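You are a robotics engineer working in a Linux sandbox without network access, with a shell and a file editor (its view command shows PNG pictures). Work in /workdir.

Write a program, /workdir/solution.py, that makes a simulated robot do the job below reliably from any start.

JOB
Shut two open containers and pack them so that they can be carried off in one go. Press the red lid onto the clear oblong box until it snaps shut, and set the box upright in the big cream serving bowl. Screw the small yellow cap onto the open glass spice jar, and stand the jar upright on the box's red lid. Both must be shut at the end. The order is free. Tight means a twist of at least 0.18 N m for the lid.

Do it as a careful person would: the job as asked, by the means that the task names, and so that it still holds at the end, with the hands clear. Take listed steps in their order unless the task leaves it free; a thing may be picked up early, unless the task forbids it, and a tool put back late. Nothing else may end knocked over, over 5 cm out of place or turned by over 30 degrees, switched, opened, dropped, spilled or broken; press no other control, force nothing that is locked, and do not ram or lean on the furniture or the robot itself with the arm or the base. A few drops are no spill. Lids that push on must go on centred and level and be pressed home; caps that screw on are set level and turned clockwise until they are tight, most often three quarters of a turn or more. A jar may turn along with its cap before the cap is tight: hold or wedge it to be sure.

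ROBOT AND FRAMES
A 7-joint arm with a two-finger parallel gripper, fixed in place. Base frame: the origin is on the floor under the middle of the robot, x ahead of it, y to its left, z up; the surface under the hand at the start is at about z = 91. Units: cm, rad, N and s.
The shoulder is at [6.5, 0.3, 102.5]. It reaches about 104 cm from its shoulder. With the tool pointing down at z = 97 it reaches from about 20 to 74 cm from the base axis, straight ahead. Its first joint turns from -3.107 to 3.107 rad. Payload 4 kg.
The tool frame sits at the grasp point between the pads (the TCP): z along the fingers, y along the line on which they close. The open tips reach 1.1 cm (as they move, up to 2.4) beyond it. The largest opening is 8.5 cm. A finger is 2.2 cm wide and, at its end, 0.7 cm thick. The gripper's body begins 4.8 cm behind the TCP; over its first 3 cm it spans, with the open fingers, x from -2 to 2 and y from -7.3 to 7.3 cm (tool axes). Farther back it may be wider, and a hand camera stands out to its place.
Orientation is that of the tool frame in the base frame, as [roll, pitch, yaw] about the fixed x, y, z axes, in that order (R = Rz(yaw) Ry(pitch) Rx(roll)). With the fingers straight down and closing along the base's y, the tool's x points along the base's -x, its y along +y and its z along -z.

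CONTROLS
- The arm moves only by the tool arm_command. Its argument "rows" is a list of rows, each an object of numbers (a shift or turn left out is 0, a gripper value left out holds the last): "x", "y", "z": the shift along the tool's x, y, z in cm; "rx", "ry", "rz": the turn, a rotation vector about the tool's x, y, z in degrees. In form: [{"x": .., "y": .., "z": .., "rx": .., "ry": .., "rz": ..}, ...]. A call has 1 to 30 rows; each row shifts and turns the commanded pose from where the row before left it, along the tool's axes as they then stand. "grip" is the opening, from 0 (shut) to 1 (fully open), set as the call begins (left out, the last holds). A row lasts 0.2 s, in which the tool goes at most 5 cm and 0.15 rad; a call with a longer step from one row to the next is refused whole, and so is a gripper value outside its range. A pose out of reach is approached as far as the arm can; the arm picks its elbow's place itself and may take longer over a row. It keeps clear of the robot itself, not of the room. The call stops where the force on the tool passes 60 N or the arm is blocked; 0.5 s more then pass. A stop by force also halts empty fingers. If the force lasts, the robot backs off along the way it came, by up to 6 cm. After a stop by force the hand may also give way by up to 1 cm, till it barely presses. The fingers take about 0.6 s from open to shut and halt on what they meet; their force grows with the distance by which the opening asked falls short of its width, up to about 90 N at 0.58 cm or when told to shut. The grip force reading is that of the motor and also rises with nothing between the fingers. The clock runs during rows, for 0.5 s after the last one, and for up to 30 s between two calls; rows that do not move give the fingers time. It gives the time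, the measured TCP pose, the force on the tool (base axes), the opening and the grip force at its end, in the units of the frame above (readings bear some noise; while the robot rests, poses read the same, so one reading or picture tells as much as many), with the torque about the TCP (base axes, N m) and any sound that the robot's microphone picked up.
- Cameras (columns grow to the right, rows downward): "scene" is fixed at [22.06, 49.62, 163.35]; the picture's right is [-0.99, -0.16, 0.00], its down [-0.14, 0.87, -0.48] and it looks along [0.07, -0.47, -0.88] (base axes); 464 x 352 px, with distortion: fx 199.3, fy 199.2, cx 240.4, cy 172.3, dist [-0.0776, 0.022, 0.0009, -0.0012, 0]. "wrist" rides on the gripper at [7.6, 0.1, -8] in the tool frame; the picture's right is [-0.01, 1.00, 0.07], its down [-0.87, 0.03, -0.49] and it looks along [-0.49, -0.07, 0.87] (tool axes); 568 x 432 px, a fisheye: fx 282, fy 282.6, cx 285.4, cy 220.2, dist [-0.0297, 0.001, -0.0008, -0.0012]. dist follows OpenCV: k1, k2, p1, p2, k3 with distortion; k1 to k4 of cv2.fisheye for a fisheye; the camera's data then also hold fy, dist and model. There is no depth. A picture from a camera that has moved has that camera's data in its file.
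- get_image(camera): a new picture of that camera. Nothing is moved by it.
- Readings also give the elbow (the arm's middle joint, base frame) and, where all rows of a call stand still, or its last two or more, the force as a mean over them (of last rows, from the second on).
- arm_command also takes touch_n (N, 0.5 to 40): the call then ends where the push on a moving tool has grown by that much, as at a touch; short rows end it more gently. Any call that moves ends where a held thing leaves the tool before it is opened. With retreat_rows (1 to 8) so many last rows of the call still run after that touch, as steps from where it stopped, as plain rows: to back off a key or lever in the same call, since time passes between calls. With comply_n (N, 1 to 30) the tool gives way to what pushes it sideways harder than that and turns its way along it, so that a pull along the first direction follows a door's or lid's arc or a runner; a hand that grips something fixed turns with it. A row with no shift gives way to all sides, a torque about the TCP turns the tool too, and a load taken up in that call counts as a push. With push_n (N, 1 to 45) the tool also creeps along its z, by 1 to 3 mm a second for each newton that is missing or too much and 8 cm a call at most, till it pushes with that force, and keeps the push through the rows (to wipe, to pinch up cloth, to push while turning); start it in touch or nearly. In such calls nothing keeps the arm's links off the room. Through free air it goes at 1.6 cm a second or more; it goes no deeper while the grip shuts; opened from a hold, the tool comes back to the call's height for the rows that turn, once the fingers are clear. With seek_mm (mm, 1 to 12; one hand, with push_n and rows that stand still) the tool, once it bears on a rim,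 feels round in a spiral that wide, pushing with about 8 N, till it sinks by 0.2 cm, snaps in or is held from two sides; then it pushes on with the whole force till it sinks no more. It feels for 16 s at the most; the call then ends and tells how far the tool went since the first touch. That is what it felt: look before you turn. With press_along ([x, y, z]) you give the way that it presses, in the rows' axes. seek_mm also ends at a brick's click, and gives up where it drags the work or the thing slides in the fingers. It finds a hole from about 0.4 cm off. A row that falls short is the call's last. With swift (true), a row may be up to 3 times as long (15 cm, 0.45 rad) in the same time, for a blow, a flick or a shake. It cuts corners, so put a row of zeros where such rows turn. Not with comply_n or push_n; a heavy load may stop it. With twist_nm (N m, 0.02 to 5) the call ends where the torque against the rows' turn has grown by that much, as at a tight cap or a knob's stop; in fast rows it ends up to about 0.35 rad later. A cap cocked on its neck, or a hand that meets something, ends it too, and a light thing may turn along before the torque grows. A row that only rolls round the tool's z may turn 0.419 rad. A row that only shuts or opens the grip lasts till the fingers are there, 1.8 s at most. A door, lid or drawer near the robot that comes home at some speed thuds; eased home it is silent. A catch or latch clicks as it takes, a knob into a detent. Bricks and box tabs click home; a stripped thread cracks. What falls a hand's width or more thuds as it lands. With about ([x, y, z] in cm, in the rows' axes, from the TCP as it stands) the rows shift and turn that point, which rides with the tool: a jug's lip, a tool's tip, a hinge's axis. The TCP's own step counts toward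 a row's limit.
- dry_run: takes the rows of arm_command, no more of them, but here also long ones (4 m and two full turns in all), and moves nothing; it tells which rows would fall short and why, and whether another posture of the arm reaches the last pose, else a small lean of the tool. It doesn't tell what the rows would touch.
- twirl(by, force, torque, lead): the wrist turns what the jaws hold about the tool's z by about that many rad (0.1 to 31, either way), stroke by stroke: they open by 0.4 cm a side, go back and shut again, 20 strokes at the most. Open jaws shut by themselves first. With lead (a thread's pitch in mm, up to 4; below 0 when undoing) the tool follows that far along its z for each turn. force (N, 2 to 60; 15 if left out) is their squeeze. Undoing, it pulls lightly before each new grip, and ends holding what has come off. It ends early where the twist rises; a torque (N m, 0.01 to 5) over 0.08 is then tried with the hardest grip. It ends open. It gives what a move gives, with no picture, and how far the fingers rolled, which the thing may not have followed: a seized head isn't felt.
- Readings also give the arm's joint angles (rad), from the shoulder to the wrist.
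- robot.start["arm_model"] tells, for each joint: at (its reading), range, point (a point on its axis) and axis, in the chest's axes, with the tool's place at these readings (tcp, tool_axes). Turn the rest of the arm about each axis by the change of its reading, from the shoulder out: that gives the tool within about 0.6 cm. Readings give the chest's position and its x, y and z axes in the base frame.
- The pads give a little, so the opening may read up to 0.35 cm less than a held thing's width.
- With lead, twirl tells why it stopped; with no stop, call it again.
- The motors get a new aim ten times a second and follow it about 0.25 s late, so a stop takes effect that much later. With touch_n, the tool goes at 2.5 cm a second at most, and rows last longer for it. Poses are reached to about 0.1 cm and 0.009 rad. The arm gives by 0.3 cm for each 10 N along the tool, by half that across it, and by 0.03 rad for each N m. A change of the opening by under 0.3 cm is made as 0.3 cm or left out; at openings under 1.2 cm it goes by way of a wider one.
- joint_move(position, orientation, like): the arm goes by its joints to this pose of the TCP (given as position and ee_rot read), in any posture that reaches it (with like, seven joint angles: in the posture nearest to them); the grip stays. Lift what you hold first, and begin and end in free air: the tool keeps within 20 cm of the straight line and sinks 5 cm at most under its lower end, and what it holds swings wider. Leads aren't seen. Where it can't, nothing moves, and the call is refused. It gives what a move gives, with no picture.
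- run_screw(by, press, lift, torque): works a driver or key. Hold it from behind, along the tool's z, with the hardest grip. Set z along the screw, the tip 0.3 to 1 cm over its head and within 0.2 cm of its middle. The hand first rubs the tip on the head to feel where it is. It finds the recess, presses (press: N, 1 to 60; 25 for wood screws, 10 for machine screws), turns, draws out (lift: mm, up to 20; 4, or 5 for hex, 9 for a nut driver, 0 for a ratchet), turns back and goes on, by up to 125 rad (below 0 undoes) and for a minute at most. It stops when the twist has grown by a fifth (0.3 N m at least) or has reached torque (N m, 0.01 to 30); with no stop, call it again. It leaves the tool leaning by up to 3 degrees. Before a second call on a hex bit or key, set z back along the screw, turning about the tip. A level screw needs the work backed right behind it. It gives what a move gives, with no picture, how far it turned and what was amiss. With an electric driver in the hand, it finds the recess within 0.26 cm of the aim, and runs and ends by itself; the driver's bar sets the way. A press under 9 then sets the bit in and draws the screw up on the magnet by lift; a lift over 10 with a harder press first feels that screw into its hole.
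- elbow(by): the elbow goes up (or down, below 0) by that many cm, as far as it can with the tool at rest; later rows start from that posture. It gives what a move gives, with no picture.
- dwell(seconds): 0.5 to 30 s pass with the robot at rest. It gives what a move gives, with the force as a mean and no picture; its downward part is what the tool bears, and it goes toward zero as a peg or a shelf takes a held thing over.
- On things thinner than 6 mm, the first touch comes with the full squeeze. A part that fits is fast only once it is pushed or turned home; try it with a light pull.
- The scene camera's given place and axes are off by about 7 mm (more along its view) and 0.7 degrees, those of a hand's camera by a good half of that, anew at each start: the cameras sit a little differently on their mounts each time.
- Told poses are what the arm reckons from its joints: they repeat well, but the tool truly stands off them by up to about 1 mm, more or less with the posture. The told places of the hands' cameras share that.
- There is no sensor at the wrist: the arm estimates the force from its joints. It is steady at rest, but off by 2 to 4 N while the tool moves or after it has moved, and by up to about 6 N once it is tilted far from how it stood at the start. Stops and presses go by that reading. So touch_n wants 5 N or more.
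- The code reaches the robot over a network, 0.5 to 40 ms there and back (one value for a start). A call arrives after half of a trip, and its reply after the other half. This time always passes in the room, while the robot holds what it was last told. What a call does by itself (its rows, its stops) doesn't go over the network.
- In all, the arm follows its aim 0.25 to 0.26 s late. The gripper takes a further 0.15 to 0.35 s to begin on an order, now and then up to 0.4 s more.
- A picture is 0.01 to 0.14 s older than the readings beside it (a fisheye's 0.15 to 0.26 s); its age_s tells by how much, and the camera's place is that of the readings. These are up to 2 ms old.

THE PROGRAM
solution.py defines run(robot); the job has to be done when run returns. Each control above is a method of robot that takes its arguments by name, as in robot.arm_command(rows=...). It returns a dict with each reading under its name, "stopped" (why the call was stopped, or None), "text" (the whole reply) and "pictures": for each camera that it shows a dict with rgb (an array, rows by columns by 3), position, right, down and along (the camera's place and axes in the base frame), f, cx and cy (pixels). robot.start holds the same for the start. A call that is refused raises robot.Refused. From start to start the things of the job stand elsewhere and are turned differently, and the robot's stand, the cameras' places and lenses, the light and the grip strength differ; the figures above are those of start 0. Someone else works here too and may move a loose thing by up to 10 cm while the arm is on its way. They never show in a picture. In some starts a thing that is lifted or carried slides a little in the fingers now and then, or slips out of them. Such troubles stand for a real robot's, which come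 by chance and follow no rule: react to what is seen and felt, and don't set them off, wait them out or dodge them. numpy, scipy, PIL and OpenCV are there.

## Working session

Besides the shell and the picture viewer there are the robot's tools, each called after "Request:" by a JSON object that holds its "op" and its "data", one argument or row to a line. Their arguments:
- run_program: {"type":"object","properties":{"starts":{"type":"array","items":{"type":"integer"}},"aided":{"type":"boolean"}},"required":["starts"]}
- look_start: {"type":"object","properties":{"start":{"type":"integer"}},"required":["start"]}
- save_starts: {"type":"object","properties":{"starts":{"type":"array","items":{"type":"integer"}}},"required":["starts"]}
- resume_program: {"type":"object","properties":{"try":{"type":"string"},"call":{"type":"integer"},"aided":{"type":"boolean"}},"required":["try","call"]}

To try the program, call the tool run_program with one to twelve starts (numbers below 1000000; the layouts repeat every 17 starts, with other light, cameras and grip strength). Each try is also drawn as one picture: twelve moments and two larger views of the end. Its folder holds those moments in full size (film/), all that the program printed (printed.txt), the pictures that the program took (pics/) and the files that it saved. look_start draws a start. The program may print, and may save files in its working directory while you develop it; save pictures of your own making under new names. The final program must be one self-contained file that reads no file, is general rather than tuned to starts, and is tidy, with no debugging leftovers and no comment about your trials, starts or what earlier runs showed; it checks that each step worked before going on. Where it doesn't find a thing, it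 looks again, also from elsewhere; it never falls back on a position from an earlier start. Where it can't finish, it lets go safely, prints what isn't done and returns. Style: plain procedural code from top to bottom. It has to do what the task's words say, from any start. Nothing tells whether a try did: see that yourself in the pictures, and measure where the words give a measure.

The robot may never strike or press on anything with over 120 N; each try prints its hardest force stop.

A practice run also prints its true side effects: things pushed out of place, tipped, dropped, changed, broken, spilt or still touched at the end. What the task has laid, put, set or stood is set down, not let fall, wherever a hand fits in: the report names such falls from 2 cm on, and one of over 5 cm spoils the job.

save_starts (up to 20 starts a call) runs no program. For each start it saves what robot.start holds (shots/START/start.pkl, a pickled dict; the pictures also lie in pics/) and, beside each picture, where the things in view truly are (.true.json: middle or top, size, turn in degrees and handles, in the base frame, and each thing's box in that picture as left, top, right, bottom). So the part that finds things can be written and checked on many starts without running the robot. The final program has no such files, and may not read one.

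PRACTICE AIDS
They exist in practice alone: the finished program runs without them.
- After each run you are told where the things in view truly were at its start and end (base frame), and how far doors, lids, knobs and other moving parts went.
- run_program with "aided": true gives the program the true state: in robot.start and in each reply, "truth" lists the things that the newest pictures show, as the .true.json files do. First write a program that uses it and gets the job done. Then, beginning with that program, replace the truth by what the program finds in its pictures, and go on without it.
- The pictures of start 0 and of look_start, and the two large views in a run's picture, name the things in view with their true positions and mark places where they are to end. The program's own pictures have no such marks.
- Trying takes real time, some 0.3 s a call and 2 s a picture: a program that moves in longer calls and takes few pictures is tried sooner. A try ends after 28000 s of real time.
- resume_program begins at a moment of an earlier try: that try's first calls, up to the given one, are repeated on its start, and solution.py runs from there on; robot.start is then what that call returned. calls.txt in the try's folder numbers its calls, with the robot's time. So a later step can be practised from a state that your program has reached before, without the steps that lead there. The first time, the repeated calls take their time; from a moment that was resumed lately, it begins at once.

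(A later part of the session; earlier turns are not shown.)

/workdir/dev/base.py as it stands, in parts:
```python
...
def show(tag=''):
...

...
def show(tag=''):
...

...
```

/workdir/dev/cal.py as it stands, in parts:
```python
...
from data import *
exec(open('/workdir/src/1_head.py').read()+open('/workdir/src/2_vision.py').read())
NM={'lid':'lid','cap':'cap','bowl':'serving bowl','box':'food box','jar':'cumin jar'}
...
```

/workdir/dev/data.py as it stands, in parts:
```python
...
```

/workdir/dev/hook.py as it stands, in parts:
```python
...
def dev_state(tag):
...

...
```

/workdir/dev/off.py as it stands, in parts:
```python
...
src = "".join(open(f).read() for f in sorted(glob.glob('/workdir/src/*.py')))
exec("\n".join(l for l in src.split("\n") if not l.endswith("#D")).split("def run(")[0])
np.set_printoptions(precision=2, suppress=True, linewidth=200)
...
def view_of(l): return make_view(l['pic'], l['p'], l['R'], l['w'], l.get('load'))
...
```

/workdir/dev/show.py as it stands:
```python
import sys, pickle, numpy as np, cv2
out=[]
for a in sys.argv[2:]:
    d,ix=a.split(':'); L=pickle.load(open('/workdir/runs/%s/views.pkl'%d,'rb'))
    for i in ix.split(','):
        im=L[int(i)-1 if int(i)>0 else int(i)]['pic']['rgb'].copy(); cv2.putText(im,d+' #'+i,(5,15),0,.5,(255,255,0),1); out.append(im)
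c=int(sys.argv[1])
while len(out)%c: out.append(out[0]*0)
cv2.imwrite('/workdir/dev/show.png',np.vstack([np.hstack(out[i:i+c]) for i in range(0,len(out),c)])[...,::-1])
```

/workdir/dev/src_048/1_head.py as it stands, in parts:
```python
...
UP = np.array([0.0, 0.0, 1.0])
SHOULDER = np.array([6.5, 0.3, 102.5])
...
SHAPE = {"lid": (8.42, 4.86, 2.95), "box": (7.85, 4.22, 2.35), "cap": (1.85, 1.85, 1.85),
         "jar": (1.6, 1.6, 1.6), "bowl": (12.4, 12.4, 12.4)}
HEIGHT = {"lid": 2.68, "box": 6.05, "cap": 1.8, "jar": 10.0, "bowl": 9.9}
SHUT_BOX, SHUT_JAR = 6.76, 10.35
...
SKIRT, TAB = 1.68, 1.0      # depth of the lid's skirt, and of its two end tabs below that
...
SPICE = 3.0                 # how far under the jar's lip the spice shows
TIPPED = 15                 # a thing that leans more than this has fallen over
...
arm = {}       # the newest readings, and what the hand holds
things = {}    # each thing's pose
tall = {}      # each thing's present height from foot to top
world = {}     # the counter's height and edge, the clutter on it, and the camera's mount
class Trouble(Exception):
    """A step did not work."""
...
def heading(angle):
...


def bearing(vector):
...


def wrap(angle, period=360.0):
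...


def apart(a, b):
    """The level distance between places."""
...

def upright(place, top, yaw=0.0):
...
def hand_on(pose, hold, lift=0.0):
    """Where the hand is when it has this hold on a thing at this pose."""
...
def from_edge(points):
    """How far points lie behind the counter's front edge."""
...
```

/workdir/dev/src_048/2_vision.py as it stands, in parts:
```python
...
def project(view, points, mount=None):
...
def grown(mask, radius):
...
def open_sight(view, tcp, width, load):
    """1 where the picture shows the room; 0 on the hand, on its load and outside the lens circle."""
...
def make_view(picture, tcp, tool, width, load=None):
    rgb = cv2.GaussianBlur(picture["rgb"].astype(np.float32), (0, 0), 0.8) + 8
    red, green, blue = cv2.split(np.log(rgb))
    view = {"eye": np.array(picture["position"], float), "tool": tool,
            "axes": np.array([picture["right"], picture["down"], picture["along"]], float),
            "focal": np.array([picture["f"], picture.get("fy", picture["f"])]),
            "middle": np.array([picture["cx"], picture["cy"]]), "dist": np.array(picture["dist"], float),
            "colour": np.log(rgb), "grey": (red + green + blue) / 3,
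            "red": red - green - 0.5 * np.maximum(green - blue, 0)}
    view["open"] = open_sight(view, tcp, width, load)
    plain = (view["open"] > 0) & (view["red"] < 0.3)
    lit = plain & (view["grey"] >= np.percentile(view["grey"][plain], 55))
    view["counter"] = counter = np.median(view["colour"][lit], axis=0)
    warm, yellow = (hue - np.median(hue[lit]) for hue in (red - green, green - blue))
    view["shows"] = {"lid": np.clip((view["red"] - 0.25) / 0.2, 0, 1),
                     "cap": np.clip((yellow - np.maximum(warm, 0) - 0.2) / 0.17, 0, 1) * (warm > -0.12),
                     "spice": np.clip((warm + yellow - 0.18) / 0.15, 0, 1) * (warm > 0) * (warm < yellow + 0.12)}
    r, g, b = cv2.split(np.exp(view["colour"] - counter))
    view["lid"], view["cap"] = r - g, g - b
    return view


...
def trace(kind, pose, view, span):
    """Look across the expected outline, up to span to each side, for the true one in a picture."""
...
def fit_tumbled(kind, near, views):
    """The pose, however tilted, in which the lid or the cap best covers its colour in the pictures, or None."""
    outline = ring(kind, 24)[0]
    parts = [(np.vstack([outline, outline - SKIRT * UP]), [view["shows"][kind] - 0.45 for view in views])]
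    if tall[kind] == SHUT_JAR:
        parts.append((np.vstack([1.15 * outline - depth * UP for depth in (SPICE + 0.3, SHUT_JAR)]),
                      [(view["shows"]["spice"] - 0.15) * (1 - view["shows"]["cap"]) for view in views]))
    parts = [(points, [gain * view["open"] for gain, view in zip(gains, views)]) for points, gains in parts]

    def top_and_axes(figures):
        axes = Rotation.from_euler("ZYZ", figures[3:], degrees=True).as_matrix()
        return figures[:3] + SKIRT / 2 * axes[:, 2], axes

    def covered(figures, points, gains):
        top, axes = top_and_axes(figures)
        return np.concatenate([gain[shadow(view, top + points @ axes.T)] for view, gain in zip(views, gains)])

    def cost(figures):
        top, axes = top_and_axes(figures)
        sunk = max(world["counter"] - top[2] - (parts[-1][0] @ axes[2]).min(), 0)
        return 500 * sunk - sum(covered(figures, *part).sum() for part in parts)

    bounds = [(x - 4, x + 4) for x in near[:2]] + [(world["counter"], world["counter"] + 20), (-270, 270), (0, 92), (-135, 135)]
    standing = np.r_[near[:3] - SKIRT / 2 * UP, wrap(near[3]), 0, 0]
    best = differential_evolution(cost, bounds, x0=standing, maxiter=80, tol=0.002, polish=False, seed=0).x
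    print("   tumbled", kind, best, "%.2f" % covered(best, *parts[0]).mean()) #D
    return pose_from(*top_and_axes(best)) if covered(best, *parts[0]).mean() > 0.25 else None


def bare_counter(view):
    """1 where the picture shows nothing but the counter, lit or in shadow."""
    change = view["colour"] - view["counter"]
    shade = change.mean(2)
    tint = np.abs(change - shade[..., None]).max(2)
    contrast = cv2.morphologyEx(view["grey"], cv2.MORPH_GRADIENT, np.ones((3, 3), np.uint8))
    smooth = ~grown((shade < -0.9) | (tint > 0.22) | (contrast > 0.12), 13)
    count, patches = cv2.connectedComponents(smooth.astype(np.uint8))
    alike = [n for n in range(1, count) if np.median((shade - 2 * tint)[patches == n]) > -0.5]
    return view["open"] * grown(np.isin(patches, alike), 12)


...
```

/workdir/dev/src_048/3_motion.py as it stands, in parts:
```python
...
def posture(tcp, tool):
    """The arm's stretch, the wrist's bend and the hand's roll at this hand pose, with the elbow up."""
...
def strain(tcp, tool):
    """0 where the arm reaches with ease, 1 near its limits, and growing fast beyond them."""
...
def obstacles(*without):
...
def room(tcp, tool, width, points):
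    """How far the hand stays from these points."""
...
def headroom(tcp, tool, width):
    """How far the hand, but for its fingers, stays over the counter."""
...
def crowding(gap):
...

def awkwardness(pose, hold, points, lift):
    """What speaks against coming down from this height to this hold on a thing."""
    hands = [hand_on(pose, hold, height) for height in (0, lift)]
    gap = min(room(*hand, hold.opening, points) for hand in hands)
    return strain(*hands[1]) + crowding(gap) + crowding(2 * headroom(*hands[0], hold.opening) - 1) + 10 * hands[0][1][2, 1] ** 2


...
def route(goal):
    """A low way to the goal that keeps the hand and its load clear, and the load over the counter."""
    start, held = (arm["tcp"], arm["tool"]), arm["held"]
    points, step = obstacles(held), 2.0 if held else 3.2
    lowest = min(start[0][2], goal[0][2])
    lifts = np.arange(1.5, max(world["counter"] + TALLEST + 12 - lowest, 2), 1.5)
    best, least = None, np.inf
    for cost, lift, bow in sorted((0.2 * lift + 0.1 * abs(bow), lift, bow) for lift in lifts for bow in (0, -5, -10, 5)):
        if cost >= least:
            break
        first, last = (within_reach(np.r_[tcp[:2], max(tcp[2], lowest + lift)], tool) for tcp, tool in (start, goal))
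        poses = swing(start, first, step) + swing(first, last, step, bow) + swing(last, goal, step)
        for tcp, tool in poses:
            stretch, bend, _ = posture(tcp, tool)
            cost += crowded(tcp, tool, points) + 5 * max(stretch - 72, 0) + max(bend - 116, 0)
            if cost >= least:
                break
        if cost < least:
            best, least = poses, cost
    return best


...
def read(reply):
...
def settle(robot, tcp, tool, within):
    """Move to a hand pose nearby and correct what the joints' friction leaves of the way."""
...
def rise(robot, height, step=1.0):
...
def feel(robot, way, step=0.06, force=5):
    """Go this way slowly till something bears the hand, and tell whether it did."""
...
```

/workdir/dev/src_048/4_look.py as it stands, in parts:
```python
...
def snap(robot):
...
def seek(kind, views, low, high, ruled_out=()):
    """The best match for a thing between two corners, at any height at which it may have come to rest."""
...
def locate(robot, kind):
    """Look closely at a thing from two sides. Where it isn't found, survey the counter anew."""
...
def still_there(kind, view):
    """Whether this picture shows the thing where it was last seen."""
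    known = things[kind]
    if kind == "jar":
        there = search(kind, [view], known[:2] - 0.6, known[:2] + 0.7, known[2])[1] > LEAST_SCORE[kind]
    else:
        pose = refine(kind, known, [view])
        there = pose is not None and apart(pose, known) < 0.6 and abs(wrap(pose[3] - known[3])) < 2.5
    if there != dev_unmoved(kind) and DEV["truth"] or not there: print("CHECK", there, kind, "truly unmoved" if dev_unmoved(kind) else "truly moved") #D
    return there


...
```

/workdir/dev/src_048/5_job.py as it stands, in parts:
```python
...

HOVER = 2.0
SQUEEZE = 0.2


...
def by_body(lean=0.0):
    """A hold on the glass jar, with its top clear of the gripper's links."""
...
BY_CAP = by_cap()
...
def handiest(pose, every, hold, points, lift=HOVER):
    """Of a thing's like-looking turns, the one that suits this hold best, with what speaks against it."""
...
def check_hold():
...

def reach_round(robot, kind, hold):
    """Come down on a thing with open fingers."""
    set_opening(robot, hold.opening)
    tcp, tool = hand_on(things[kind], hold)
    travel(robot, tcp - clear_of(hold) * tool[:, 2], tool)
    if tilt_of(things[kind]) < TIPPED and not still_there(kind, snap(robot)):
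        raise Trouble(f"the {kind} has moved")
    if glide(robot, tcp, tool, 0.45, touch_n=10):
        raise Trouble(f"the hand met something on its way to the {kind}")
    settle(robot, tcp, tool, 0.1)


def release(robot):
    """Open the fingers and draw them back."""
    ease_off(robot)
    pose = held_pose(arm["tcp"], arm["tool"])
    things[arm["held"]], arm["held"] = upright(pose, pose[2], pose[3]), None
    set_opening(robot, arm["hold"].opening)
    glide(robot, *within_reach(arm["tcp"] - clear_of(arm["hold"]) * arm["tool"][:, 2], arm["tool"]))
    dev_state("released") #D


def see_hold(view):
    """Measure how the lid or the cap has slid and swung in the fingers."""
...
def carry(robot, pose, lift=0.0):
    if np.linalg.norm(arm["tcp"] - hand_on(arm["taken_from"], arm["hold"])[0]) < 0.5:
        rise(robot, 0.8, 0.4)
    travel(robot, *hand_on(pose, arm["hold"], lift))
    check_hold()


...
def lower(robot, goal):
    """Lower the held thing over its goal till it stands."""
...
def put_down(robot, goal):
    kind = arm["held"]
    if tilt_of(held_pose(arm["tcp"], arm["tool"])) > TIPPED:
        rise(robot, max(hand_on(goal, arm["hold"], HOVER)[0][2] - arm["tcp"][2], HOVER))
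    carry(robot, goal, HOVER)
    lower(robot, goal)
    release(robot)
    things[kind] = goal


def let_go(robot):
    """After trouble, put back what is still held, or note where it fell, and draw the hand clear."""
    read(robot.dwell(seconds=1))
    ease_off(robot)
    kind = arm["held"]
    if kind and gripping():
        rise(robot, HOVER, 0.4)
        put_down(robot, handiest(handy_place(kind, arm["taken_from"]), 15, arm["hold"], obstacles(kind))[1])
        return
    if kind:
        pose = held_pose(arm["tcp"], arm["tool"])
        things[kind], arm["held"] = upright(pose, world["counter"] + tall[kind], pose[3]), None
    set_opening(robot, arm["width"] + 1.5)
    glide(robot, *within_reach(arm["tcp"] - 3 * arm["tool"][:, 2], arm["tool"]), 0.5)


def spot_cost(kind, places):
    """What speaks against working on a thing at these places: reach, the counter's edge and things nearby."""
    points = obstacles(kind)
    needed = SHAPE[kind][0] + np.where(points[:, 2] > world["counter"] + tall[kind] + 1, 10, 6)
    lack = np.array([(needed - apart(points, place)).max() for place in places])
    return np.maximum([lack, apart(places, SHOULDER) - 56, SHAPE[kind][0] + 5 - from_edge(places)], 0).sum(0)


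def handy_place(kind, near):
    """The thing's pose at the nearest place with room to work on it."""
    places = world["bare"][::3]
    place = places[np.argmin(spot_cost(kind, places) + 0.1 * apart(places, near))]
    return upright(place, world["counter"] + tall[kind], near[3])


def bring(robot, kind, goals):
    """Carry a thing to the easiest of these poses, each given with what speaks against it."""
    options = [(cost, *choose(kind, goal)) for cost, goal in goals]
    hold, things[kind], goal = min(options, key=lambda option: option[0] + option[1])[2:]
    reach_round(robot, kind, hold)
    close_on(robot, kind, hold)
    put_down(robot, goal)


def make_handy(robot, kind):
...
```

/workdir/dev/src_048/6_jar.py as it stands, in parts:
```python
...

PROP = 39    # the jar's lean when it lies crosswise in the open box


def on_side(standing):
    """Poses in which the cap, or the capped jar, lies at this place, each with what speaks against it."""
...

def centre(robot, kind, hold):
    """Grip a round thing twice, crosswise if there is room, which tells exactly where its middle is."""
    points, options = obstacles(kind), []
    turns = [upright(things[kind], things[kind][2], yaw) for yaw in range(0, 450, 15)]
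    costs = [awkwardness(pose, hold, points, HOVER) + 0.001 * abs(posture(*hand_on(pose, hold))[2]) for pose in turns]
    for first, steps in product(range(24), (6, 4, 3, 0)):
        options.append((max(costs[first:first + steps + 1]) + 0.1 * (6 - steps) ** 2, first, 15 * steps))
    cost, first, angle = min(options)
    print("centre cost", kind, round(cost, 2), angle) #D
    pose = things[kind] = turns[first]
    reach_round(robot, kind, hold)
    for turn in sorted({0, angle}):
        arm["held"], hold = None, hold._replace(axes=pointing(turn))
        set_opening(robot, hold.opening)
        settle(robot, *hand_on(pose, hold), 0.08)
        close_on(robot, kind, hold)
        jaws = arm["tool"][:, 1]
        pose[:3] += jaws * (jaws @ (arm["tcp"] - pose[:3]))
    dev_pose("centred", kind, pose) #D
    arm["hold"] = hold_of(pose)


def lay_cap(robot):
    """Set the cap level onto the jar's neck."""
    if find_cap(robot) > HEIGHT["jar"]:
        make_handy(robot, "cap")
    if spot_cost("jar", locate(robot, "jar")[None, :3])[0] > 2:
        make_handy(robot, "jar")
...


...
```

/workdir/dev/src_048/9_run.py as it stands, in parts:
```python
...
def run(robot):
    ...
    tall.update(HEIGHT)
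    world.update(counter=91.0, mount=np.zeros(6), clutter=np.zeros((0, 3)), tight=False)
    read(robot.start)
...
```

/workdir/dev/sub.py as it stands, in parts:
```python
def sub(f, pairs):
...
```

View /workdir/dev/show.png

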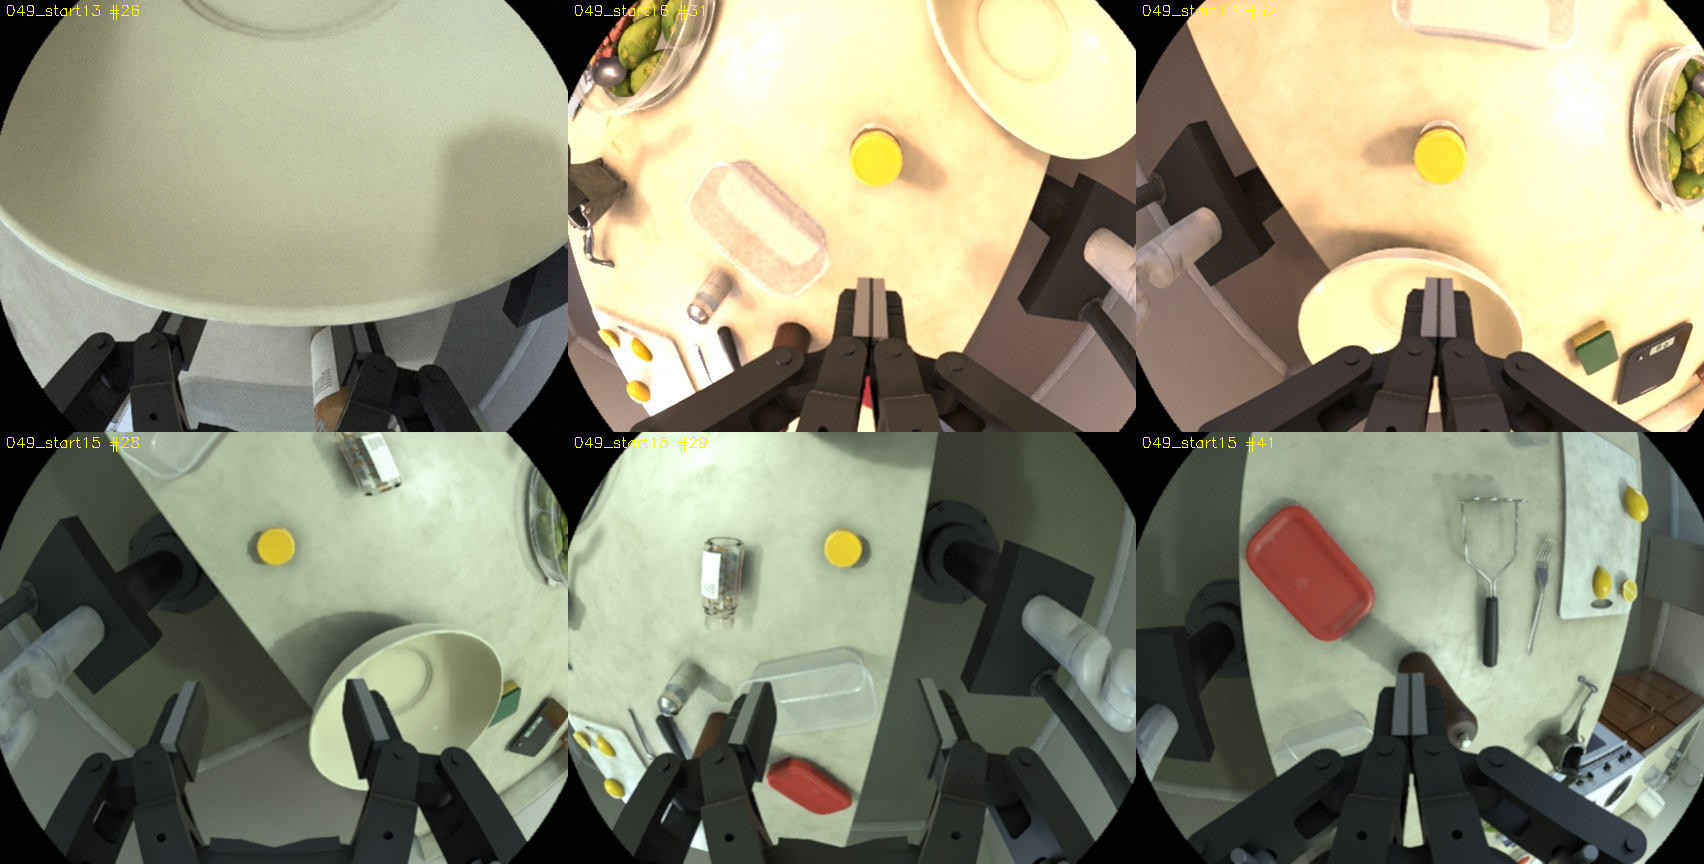

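```bash
cd /workdir && awk '/CHECK tilted/{f=1} f{print} /lost sight/{exit}' runs/049_start16/log.txt | cut -c1-230; cat dev/t4.py
cat > dev/t5.py <<'E'
exec(open('/workdir/dev/off.py').read())
out=[]
for d,ix in (('049_start16',(31,)),('049_start15',(29,31)),('045_start6',(-1,-2,-13))):
    L=pickle.load(open('/workdir/runs/%s/views.pkl'%d,'rb'))
    for i in ix:
        l=L[i-1 if i>0 else i]; world.update(mount=l['mount'],counter=l['counter']); v=view_of(l)
        contrast = cv2.morphologyEx(v["grey"], cv2.MORPH_GRADIENT, np.ones((3, 3), np.uint8))
        busy = ~grown(~grown(contrast>0.12,6),8)
        out.append(np.vstack([l['pic']['rgb'], (255*np.dstack([v['shows']['spice'],busy*.6,v['shows']['cap']])).astype(np.uint8)]))
im=np.vstack([np.hstack(out[:3]),np.hstack(out[3:])])
cv2.imwrite('/workdir/dev/show.png',cv2.resize(im,None,fx=.75,fy=.75,interpolation=cv2.INTER_AREA)[...,::-1])
E
python dev/t5.py
```

```text
CHECK tilted cap [ 62.81  -6.52 101.13] 61 {'name': 'lid', 'centre': [62.2, -7.1, 100.4], 'size': [3.9, 3.9, 1.8], 'yaw': 112.0, 'tilt': 0, 'foot_top_z': [99.5, 101.3]}
   choose cap [9.5, 0.4, 0.5, 1.0, 2.8, 30.3, 455.3, 3.1, 2.4, 4.3]
   choose cap [696.7, 240.9, 16.8, 7.3, 3.2, 2.5, 785.3, 137.1, 9.0, 2.7]
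   choose cap [696.7, 240.9, 16.8, 7.3, 7.5, 8.0, 785.3, 137.1, 9.0, 4.4]
   !! t 351.0 ['out of reach, approached as far as the arm can: row 9 (row 9: joint 6 at its end (1 is at the shoulder); short by 0.5 cm and 0.017 rad)']
   !! t 352.1 ['out of reach, approached as far as the arm can: row 2 (row 2: joint 6 at its end (1 is at the shoulder); short by 0.4 cm and 0.017 rad)']
TROUBLE tighten the arm fell short of its aim
  trouble t 352.1 [59.72 -5.62 16.48] F [-0.7, 0.7, 0.4] Mz -0.07 w 7.49 q7 55 ('jar', [62.2, -7.1, 95.9], 153.0, 0) ('cap', [62.2, -7.1, 100.4], 112.0, 0) 
   !! t 357.6 ['out of reach, approached as far as the arm can: row 1 (row 1: joint 6 at its end (1 is at the shoulder); short by 1.5 cm and 0.0 rad)']
   !! t 358.4 ['out of reach, approached as far as the arm can: row 1 (row 1: joint 6 at its end (1 is at the shoulder); short by 1.2 cm and 0.0 rad)']
TROUBLE tighten the arm fell short of its aim
  trouble t 358.4 [58.85 -4.49 19.22] F [-0.6, 0.4, 1.2] Mz -0.16 w 8.48 q7 57 ('jar', [62.2, -7.1, 95.9], 153.0, 0) ('cap', [62.2, -7.1, 100.4], 112.0, 0) 
   !! t 361.6 ['out of reach, approached as far as the arm can: row 2 (row 2: joint 6 at its end (1 is at the shoulder); short by 0.5 cm and 0.0 rad)']
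   !! t 362.5 ['out of reach, approached as far as the arm can: row 1 (row 1: joint 6 at its end (1 is at the shoulder); short by 1.1 cm and 0.0 rad)']
   !! t 363.3 ['out of reach, approached as far as the arm can: row 1 (row 1: joint 6 at its end (1 is at the shoulder); short by 1.1 cm and 0.0 rad)']
TROUBLE tighten the arm fell short of its aim
  trouble t 363.3 [58.57 -4.22 20.42] F [-0.8, -0.5, 1.0] Mz 0.05 w 8.48 q7 58 ('jar', [62.2, -7.1, 95.9], 153.0, 0) ('cap', [62.2, -7.1, 100.4], 112.0, 0) 
   !! t 368.7 ['out of reach, approached as far as the arm can: row 1 (row 1: joint 6 at its end (1 is at the shoulder); short by 0.7 cm and 0.017 rad)']
   !! t 369.5 ['out of reach, approached as far as the arm can: row 1 (row 1: joint 6 at its end (1 is at the shoulder); short by 0.4 cm and 0.0 rad)']
TROUBLE tighten the arm fell short of its aim
  trouble t 369.5 [57.84 -3.41 23.61] F [-1.6, 1.2, 1.2] Mz 0.05 w 8.48 q7 59 ('jar', [62.2, -7.1, 95.9], 153.0, 0) ('cap', [62.2, -7.1, 100.4], 112.0, 0) 
   !! t 372.7 ['out of reach, approached as far as the arm can: row 2 (row 2: joint 6 at its end (1 is at the shoulder); short by 0.3 cm and 0.0 rad)']
   spot cap 0.97
   tumbled cap [ 62.31  -7.14 100.26 -16.61  42.8  -89.01] 0.47
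CHECK tilted cap [ 62.85  -7.3  100.88] 43 {'name': 'lid', 'centre': [62.2, -7.1, 100.4], 'size': [3.9, 3.9, 1.8], 'yaw': 112.0, 'tilt': 0, 'foot_top_z': [99.5, 101.3]}
   choose cap [143.3, 1.2, 1.6, 2.1, 3.8, 30.2, 930.8, 2.4, 2.3, 4.6]
   choose cap [830.5, 241.8, 17.9, 8.4, 4.3, 2.5, 1260.8, 136.4, 8.9, 2.9]
   choose cap [830.5, 241.8, 17.9, 8.4, 8.6, 8.0, 1260.8, 136.4, 8.9, 4.7]
   !! t 390.6 ['out of reach, approached as far as the arm can: row 13 (row 13: joint 6 at its end (1 is at the shoulder); short by 0.9 cm and 0.017 rad)']
   gripped cap 4.08 3.93 3.0
TROUBLE tighten the cap slipped out of the fingers
  trouble t 400.4 [60.43 -6.56  7.62] F [-1.6, -0.8, 0.8] Mz 0.2 w 3.93 q7 -23 ('jar', [62.4, -7.8, 96.1], 153.0, 7) ('cap', [62.7, -7.4, 100.5], 112.0, 7) 
   spot cap 0.98
   tumbled cap [ 62.05  -8.2  103.88  76.57  91.91 -92.96] 0.20
TROUBLE lost sight of cap {'name': 'lid', 'centre': [62.0, -8.3, 100.4], 'size': [3.9, 3.9, 1.8], 'yaw': 111.0, 'tilt': 0, 'foot_top_z': [99.5, 101.3]}
exec(open('/workdir/dev/off.py').read())
E={'cap':[], 'lid':[]}
for d in sorted(glob.glob('/workdir/runs/'+sys.argv[1])):
    L=pickle.load(open(d+'/views.pkl','rb')); i=0
    while i<len(L)-1:
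        if 'look_at' not in L[i]['stack']: i+=1; continue
        l=L[i]; i+=2; world.update(mount=l['mount'],counter=l['counter']); things.clear(); things.update(l['things']); tall.update(l['tall'])
        eye=(np.array(l['pic']['position'])+L[i-1]['pic']['position'])/2
        kind=min(things,key=lambda k:apart(things[k],eye)+0.3*(k in('bowl','box')))
        if 'stow_jar' in l['stack'] : kind='cap'
        if kind not in E or kind not in L[i-1]['truth']: continue
        t=L[i-1]['truth'][kind]; V=[view_of(l),view_of(L[i-1])]; t0=time.time()
        r,s=seek(kind,V,things[kind][:2]-14,things[kind][:2]+14); q=fit_tumbled(kind,r,V)
        if q is None: print(d[-8:],i,kind,'NONE',s); continue
        e=np.r_[apart(q[:3]-.85*axes_of(q)[:,2],np.array(t['centre'])),q[2]-t['foot_top_z'][1],tilt_of(q)-t['tilt'],s,time.time()-t0]; E[kind].append(e)
        if e[0]>.6 or abs(e[1])>.9 or abs(e[2])>8: print(d[-8:],i,kind,e,t['tilt'])
for k in E: print(k,len(E[k]),np.min(E[k],0),np.mean(E[k],0),np.max(E[k],0))
```

View /workdir/dev/show.png

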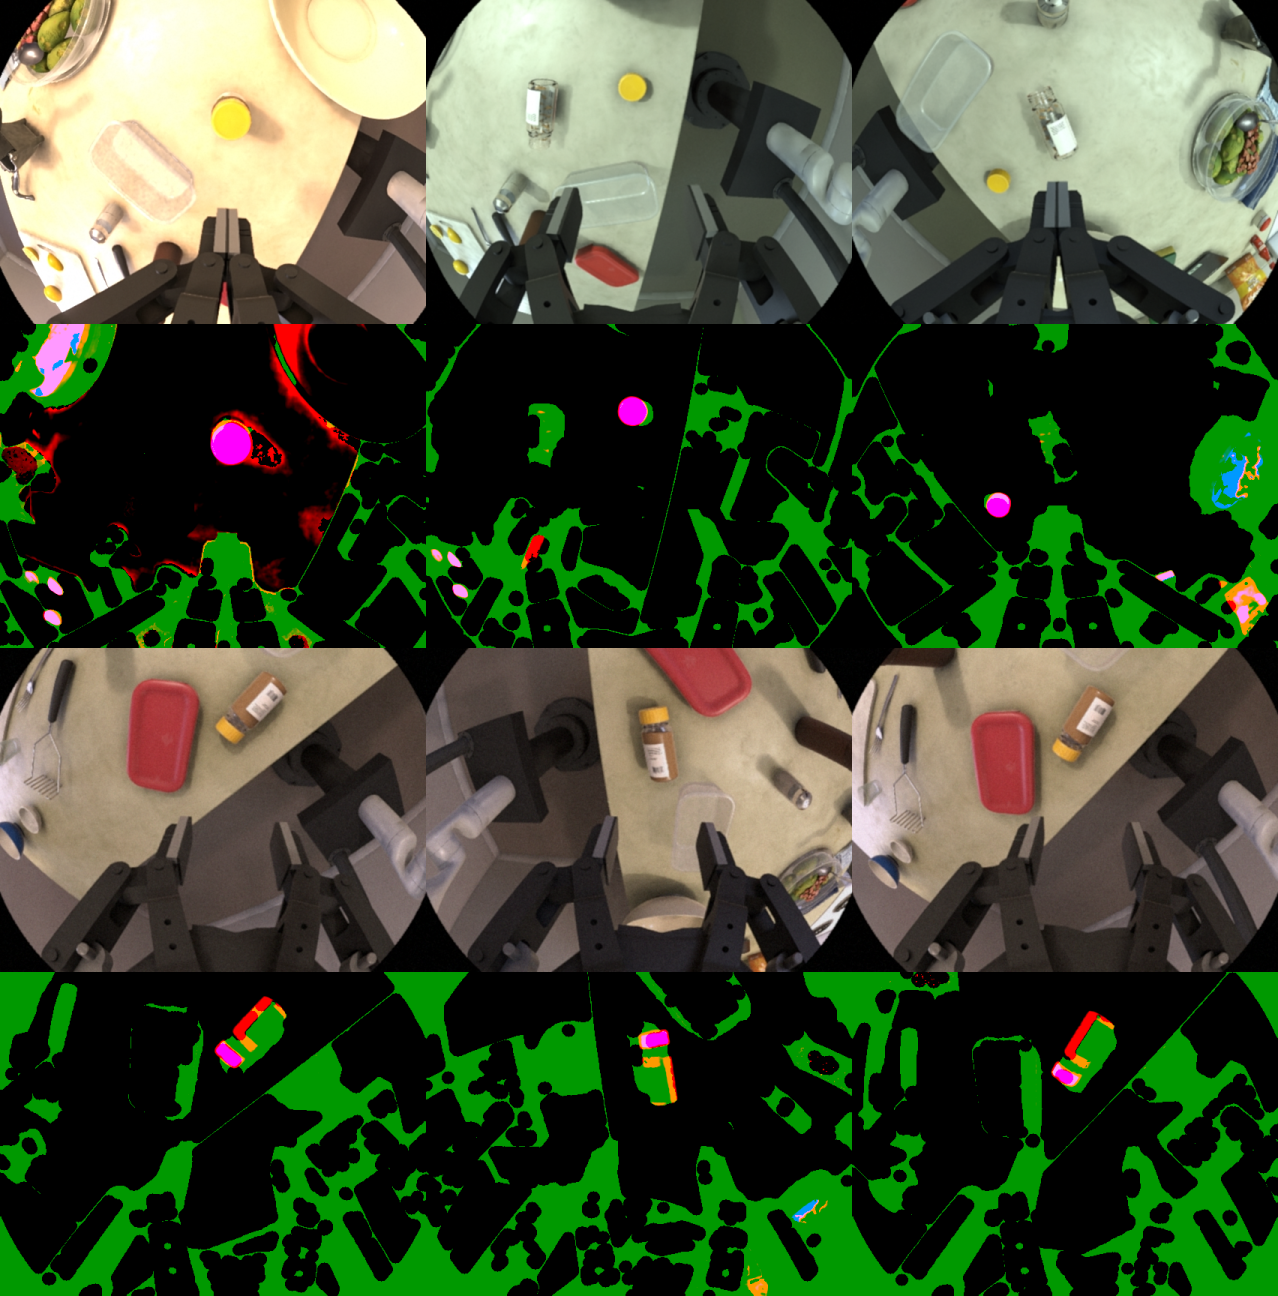

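```bash
cd /workdir && python dev/show.py 3 049_start15:23,25,29; grep -i -E "spil|side eff" -r runs/049_start15/*.txt | head
```

```text
(no output)
```

View /workdir/dev/show.png

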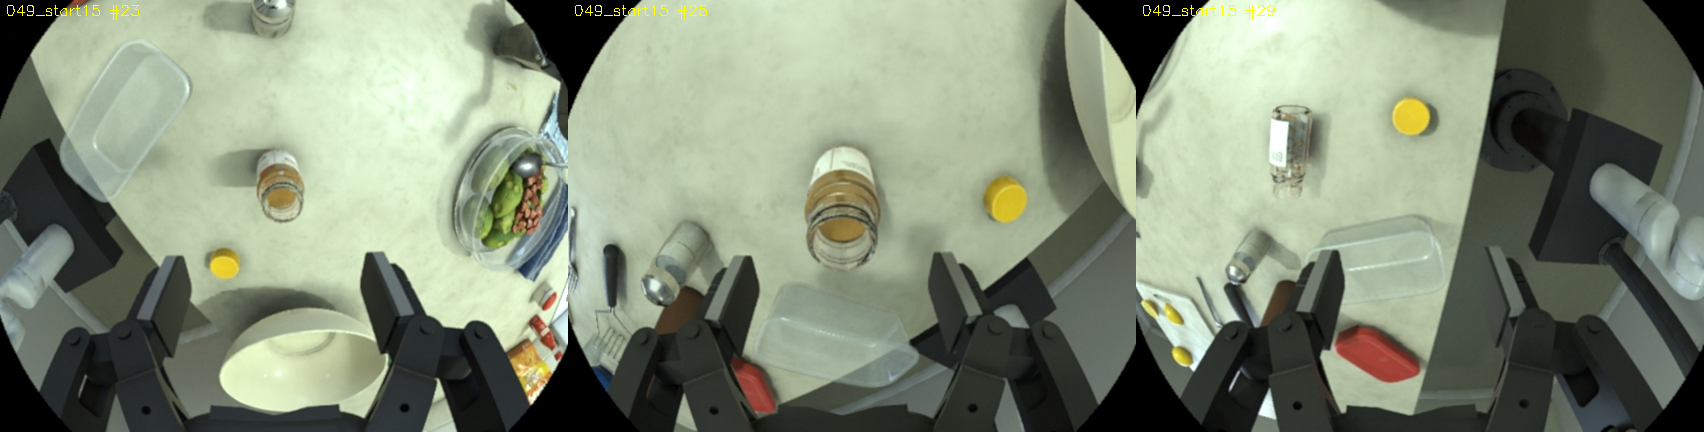

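```bash
cd /workdir && cat dev/sub.py && cat > /tmp/e.py <<'E'
import sys; sys.path.insert(0,'/workdir/dev')
from sub import sub
sub('src/2_vision.py', [
 ('''    view["open"] = open_sight(view, tcp, width, load)
    plain =''','''    view["open"] = open_sight(view, tcp, width, load)
    view["edges"] = cv2.morphologyEx(view["grey"], cv2.MORPH_GRADIENT, np.ones((3, 3), np.uint8)) > 0.12
    plain ='''),
 ('''    contrast = cv2.morphologyEx(view["grey"], cv2.MORPH_GRADIENT, np.ones((3, 3), np.uint8))
''',''),
 ('(contrast > 0.12), 13)','view["edges"], 13)'),
 ('''        parts.append((np.vstack([1.15 * outline - depth * UP for depth in (SPICE + 0.3, SHUT_JAR)]),
                      [(view["shows"]["spice"] - 0.15) * (1 - view["shows"]["cap"]) for view in views]))
''','''        glass = np.vstack([1.15 * outline - depth * UP for depth in (HEIGHT["cap"], SHUT_JAR)])
        parts.append((glass, [0.12 - 0.24 * grown(~grown(view["edges"], 8), 10) for view in views]))
'''),
 ('''    """The pose, however tilted, in which the lid or the cap best covers its colour in the pictures, or None."""''',
  '''    """The pose, however tilted, in which the lid or the cap best covers its colour in the pictures, or None.
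    Which way a fallen jar points is told by the many edges in its glass."""'''),
 (('''    def cost(figures):''','''    print("   tumbled"'''),'''    def cost(figures, count):
        top, axes = top_and_axes(figures)
        sunk = max(world["counter"] - top[2] - (parts[-1][0] @ axes[2]).min(), 0)
        return 500 * sunk - sum(covered(figures, *part).sum() for part in parts[:count])

    bounds = [(x - 4, x + 4) for x in near[:2]] + [(world["counter"], world["counter"] + 20), (-270, 270), (0, 92), (-135, 135)]
    best = np.r_[near[:3] - SKIRT / 2 * UP, wrap(near[3]), 0, 0]
    for count in range(1, len(parts) + 1):
        best = differential_evolution(cost, bounds, (count,), x0=best, maxiter=80, tol=0.002, polish=False, seed=0).x
        if best[4] < TIPPED:
            break
'''),
])
sub('src/3_motion.py', [
 ('''def awkwardness(''','''def mishaps_near(tcp, tool):
    """How often a step has gone wrong with the hand about here."""
    return sum(apart(tcp, place) < 10 and np.trace(tool.T @ axes) > 2.6 for place, axes in world["mishaps"])


def awkwardness('''),
 ('''    hands = [hand_on(pose, hold, height) for height in (0, lift)]
    gap = min(room(*hand, hold.opening, points) for hand in hands)
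    return strain(*hands[1]) + crowding(gap) + crowding(2 * headroom(*hands[0], hold.opening) - 1) + 10 * hands[0][1][2, 1] ** 2
''','''    tcp, tool = hand_on(pose, hold)
    gap = min(room(tcp + height * UP, tool, hold.opening, points) for height in (0, lift))
    return (strain(tcp + lift * UP, tool) + crowding(gap) + crowding(2 * headroom(tcp, tool, hold.opening) - 1)
            + 10 * tool[2, 1] ** 2 + 1.5 * mishaps_near(tcp, tool))
'''),
 ('''    lifts = np.arange(1.5, max(''','''    lifts = np.arange(0 if held == "jar" else 1.5, max('''),
])
sub('src/4_look.py', [
 ('''    """Whether this picture shows the thing where it was last seen."""
    known = things[kind]
''','''    """Whether the thing is where it was last seen, as far as this picture can tell."""
    known = things[kind]
    if np.linalg.norm(np.linspace(view["eye"], known[:3], 20)[:-3, None] - obstacles(kind, arm["held"]), axis=2).min() < 1.5:
        print("CHECK hidden", kind) #D
        return True
'''),
])
sub('src/5_job.py', [
 ('''        rise(robot, 0.8, 0.4)
    travel''','''        rise(robot, SKIM, 0.4)
    travel'''),
 ('''HOVER = 2.0
SQUEEZE = 0.2
''','''HOVER = 2.0      # from this height things are lowered slowly
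SKIM = 1.0       # the open jar is carried this low, so that it can't fall over and spill
SQUEEZE = 0.2    # by this much the opening falls short of a carried thing's width
'''),
 ('''    carry(robot, goal, HOVER)
    lower(robot, goal)''','''    carry(robot, goal, SKIM if kind == "jar" else HOVER)
    lower(robot, goal)'''),
 ('''    read(robot.dwell(seconds=1))
''','''    read(robot.dwell(seconds=1))
    world["mishaps"].append((arm["tcp"], arm["tool"]))
'''),
 (('''def spot_cost(''','''def bring('''),'''def handy_place(kind, near):
    """The thing's pose at a near place that is in easy reach and away from the edge and from other things."""
    places, points = world["bare"][::3], obstacles(kind)
    in_the_way = points[:, 2] > world["counter"] + tall[kind] + 1
    if kind == "jar":
        in_the_way |= apart(points, things["cap"]) < 3
    needed = SHAPE[kind][0] + np.where(in_the_way, 10, 6)
    lacks = [[(needed - apart(points, place)).max() for place in places],
             apart(places, SHOULDER) - 56, SHAPE[kind][0] + 5 - from_edge(places)]
    place = places[np.argmin(np.maximum(lacks, 0).sum(0) + 0.1 * apart(places, near))]
    return upright(place, world["counter"] + tall[kind], near[3])


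'''),
])
sub('src/6_jar.py', [
 ('''PROP = 39    # the jar's lean when it lies crosswise in the open box
''','''PROP = 39    # the jar's lean when it lies crosswise in the open box
# The cap has a millimetre of play on the neck. Where it lands on the lip, it is lifted and tried this far aside.
CAP_SHIFTS = [radius * heading(angle) for radius, every in ((0, 360), (0.13, 60), (0.26, 36)) for angle in range(0, 360, every)]
'''),
 (('''def centre(''','''    reach_round(robot, kind, hold)
    for turn in sorted'''),'''def choose_crosswise(kind, hold):
    """What speaks against the best two grips on a round thing, its pose turned for the first, and the angle to the second."""
    points = obstacles(kind)
    turns = [upright(things[kind], things[kind][2], yaw) for yaw in range(0, 450, 15)]
    costs = [awkwardness(pose, hold, points, HOVER) + 0.001 * abs(posture(*hand_on(pose, hold))[2]) for pose in turns]
    cost, first, steps = min((max(costs[first:first + steps + 1]) + 0.1 * (6 - steps) ** 2, first, steps)
                             for first, steps in product(range(24), (6, 4, 3, 0)))
    print("centre cost", kind, round(cost, 2), 15 * steps) #D
    return cost, turns[first], 15 * steps


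def centre(robot, kind, hold):
    """Grip a round thing twice, crosswise if there is room, which tells exactly where its middle is."""
    _, pose, angle = choose_crosswise(kind, hold)
    things[kind] = pose
'''),
 (('''    if spot_cost("jar"''','''    release(robot)
    tall["cap"] = SHUT_JAR'''),'''    if apart(locate(robot, "jar"), SHOULDER) > 61 or choose_crosswise("jar", by_body())[0] > 2:
        make_handy(robot, "jar")
    centre(robot, "jar", by_body())
    release(robot)
    centre(robot, "cap", BY_CAP)
    on_lip = upright(things["jar"], world["counter"] + HEIGHT["jar"] + HEIGHT["cap"])
    on_lip = handiest(on_lip, 15, arm["hold"], obstacles("jar", "cap"))[1]
    carry(robot, on_lip, HOVER)
    see_hold(snap(robot))
    tcp, tool = hand_on(on_lip, arm["hold"], 0.4)
    for shift in CAP_SHIFTS:
        settle(robot, tcp + shift, tool, (0.04, 0.04, 0.15))
        if not feel(robot, -2.4 * UP):
            raise Trouble("the jar is not under the cap")
        dev_state("CHECK cap touch" if shift.any() else "cap touch") #D
        check_hold()
        if arm["tcp"][2] < tcp[2] - 1:
            break
        rise(robot, tcp[2] - arm["tcp"][2], 0.2)
    else:
        raise Trouble("the cap does not go onto the neck")
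'''),
])
sub('src/9_run.py', [('tight=False)','mishaps=[], tight=False)')])
E
python /tmp/e.py && dev/build.sh dev && sed -n 28,85p src/6_jar.py && (python dev/t4.py '049_start1[36]' & python dev/t4.py '045_start6'; wait)
```

```text
def sub(f, pairs):
    s=open(f).read()
    for a,b in pairs:
        if isinstance(a,tuple):
            i=s.index(a[0]); j=s.index(a[1],i) if a[1] else len(s); s=s[:i]+b+s[j:]
        else:
            assert s.count(a)==1,(f,a,s.count(a)); s=s.replace(a,b)
    open(f,'w').write(s)
1505 solution.py
            things["cap"] = pose_from(mouth - HEIGHT["cap"] * axes[:, 2], axes @ turned((1, 0, 0), 180))
        standing = handy_place("cap", things["cap"])
        bring(robot, "cap", [(0, standing)] + on_side(standing))
    raise Trouble("the cap does not stay upright")


def choose_crosswise(kind, hold):
    """What speaks against the best two grips on a round thing, its pose turned for the first, and the angle to the second."""
    points = obstacles(kind)
    turns = [upright(things[kind], things[kind][2], yaw) for yaw in range(0, 450, 15)]
    costs = [awkwardness(pose, hold, points, HOVER) + 0.001 * abs(posture(*hand_on(pose, hold))[2]) for pose in turns]
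    cost, first, steps = min((max(costs[first:first + steps + 1]) + 0.1 * (6 - steps) ** 2, first, steps)
                             for first, steps in product(range(24), (6, 4, 3, 0)))
    print("centre cost", kind, round(cost, 2), 15 * steps) #D
    return cost, turns[first], 15 * steps


def centre(robot, kind, hold):
    """Grip a round thing twice, crosswise if there is room, which tells exactly where its middle is."""
    _, pose, angle = choose_crosswise(kind, hold)
    things[kind] = pose
    reach_round(robot, kind, hold)
    for turn in sorted({0, angle}):
        arm["held"], hold = None, hold._replace(axes=pointing(turn))
        set_opening(robot, hold.opening)
        settle(robot, *hand_on(pose, hold), 0.08)
        close_on(robot, kind, hold)
        jaws = arm["tool"][:, 1]
        pose[:3] += jaws * (jaws @ (arm["tcp"] - pose[:3]))
    dev_pose("centred", kind, pose) #D
    arm["hold"] = hold_of(pose)


def lay_cap(robot):
    """Set the cap level onto the jar's neck."""
    if find_cap(robot) > HEIGHT["jar"]:
        make_handy(robot, "cap")
    if apart(locate(robot, "jar"), SHOULDER) > 61 or choose_crosswise("jar", by_body())[0] > 2:
        make_handy(robot, "jar")
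    centre(robot, "jar", by_body())
    release(robot)
    centre(robot, "cap", BY_CAP)
    on_lip = upright(things["jar"], world["counter"] + HEIGHT["jar"] + HEIGHT["cap"])
    on_lip = handiest(on_lip, 15, arm["hold"], obstacles("jar", "cap"))[1]
    carry(robot, on_lip, HOVER)
    see_hold(snap(robot))
    tcp, tool = hand_on(on_lip, arm["hold"], 0.4)
    for shift in CAP_SHIFTS:
        settle(robot, tcp + shift, tool, (0.04, 0.04, 0.15))
        if not feel(robot, -2.4 * UP):
            raise Trouble("the jar is not under the cap")
        dev_state("CHECK cap touch" if shift.any() else "cap touch") #D
        check_hold()
        if arm["tcp"][2] < tcp[2] - 1:
            break
        rise(robot, tcp[2] - arm["tcp"][2], 0.2)
    else:
        raise Trouble("the cap does not go onto the neck")
5_start6 39 cap NONE 0.5474491119384766
5_start6 51 cap [ 0.19 -2.06  1.83  0.57  5.37] 90
cap 4 [ 0.08 -2.06  0.18  0.57  1.46] [ 0.13 -0.53  0.72  0.83  3.49] [0.19 0.13 1.83 0.94 5.37]
lid 1 [ 0.18 -0.07  1.43  1.    1.58] [ 0.18 -0.07  1.43  1.    1.58] [ 0.18 -0.07  1.43  1.    1.58]
_start16 60 cap [21.75  7.07  2.05  0.64  0.75] 0
cap 13 [ 0.04 -0.19  0.04  0.64  0.75] [1.74 0.51 0.89 0.95 1.63] [21.75  7.07  4.41  0.99  3.06]
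lid 2 [ 0.06 -0.22  0.22  0.99  1.49] [ 0.1  -0.12  0.84  0.99  1.54] [ 0.13 -0.02  1.46  1.    1.59]
```

```bash
cd /workdir && cat > dev/t6.py <<'E'
exec(open('/workdir/dev/off.py').read().replace('if not l.endswith("#D")','if not l.endswith("#D") or "tumbled" in l'))
L=pickle.load(open('/workdir/runs/045_start6/views.pkl','rb')); out=[]
for i in (39,51):
    l=L[i-2]; world.update(mount=l['mount'],counter=l['counter']); things.clear(); things.update(l['things']); tall.update(l['tall'])
    T=L[i-1]['truth']; V=[view_of(l),view_of(L[i-1])]
    r,s=seek('cap',V,things['cap'][:2]-14,things['cap'][:2]+14); print(r,s); q=fit_tumbled('cap',r,V)
    print(T['cap']['centre'], bearing(np.array(T['cap']['centre'])-T['jar']['centre']))
    for v,ll in zip(V,L[i-2:i]):
        c=project(v,np.array(T['cap']['centre'])).astype(int)
        cut=lambda im: cv2.resize(cv2.getRectSubPix(im,(140,140),(int(c[0]),int(c[1]))),None,fx=2.5,fy=2.5)
        out.append(np.vstack([cut(ll['pic']['rgb']),cut((255*np.dstack([v['shows']['cap'],~grown(~grown(v["edges"], 8), 10)*.5,v['open']*.4])).astype(np.uint8))]))
cv2.imwrite('/workdir/dev/show.png',np.hstack(out)[...,::-1])
E
python dev/t6.py
```

```text
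[53.17 18.   92.07  0.    0.    0.    0.    0.  ] 0.5474491119384766
   tumbled cap [ 53.24  17.94  92.94  86.42  86.69 -20.23] 0.25
[53.2, 17.7, 92.3] 97.76516601842526
[53.2  17.8  92.07  0.    0.    0.    0.    0.  ] 0.5659421682357788
   tumbled cap [  53.08   17.86   92.36 -268.25   91.83   40.89] 0.30
[53.2, 17.7, 92.3] 97.76516601842526
```

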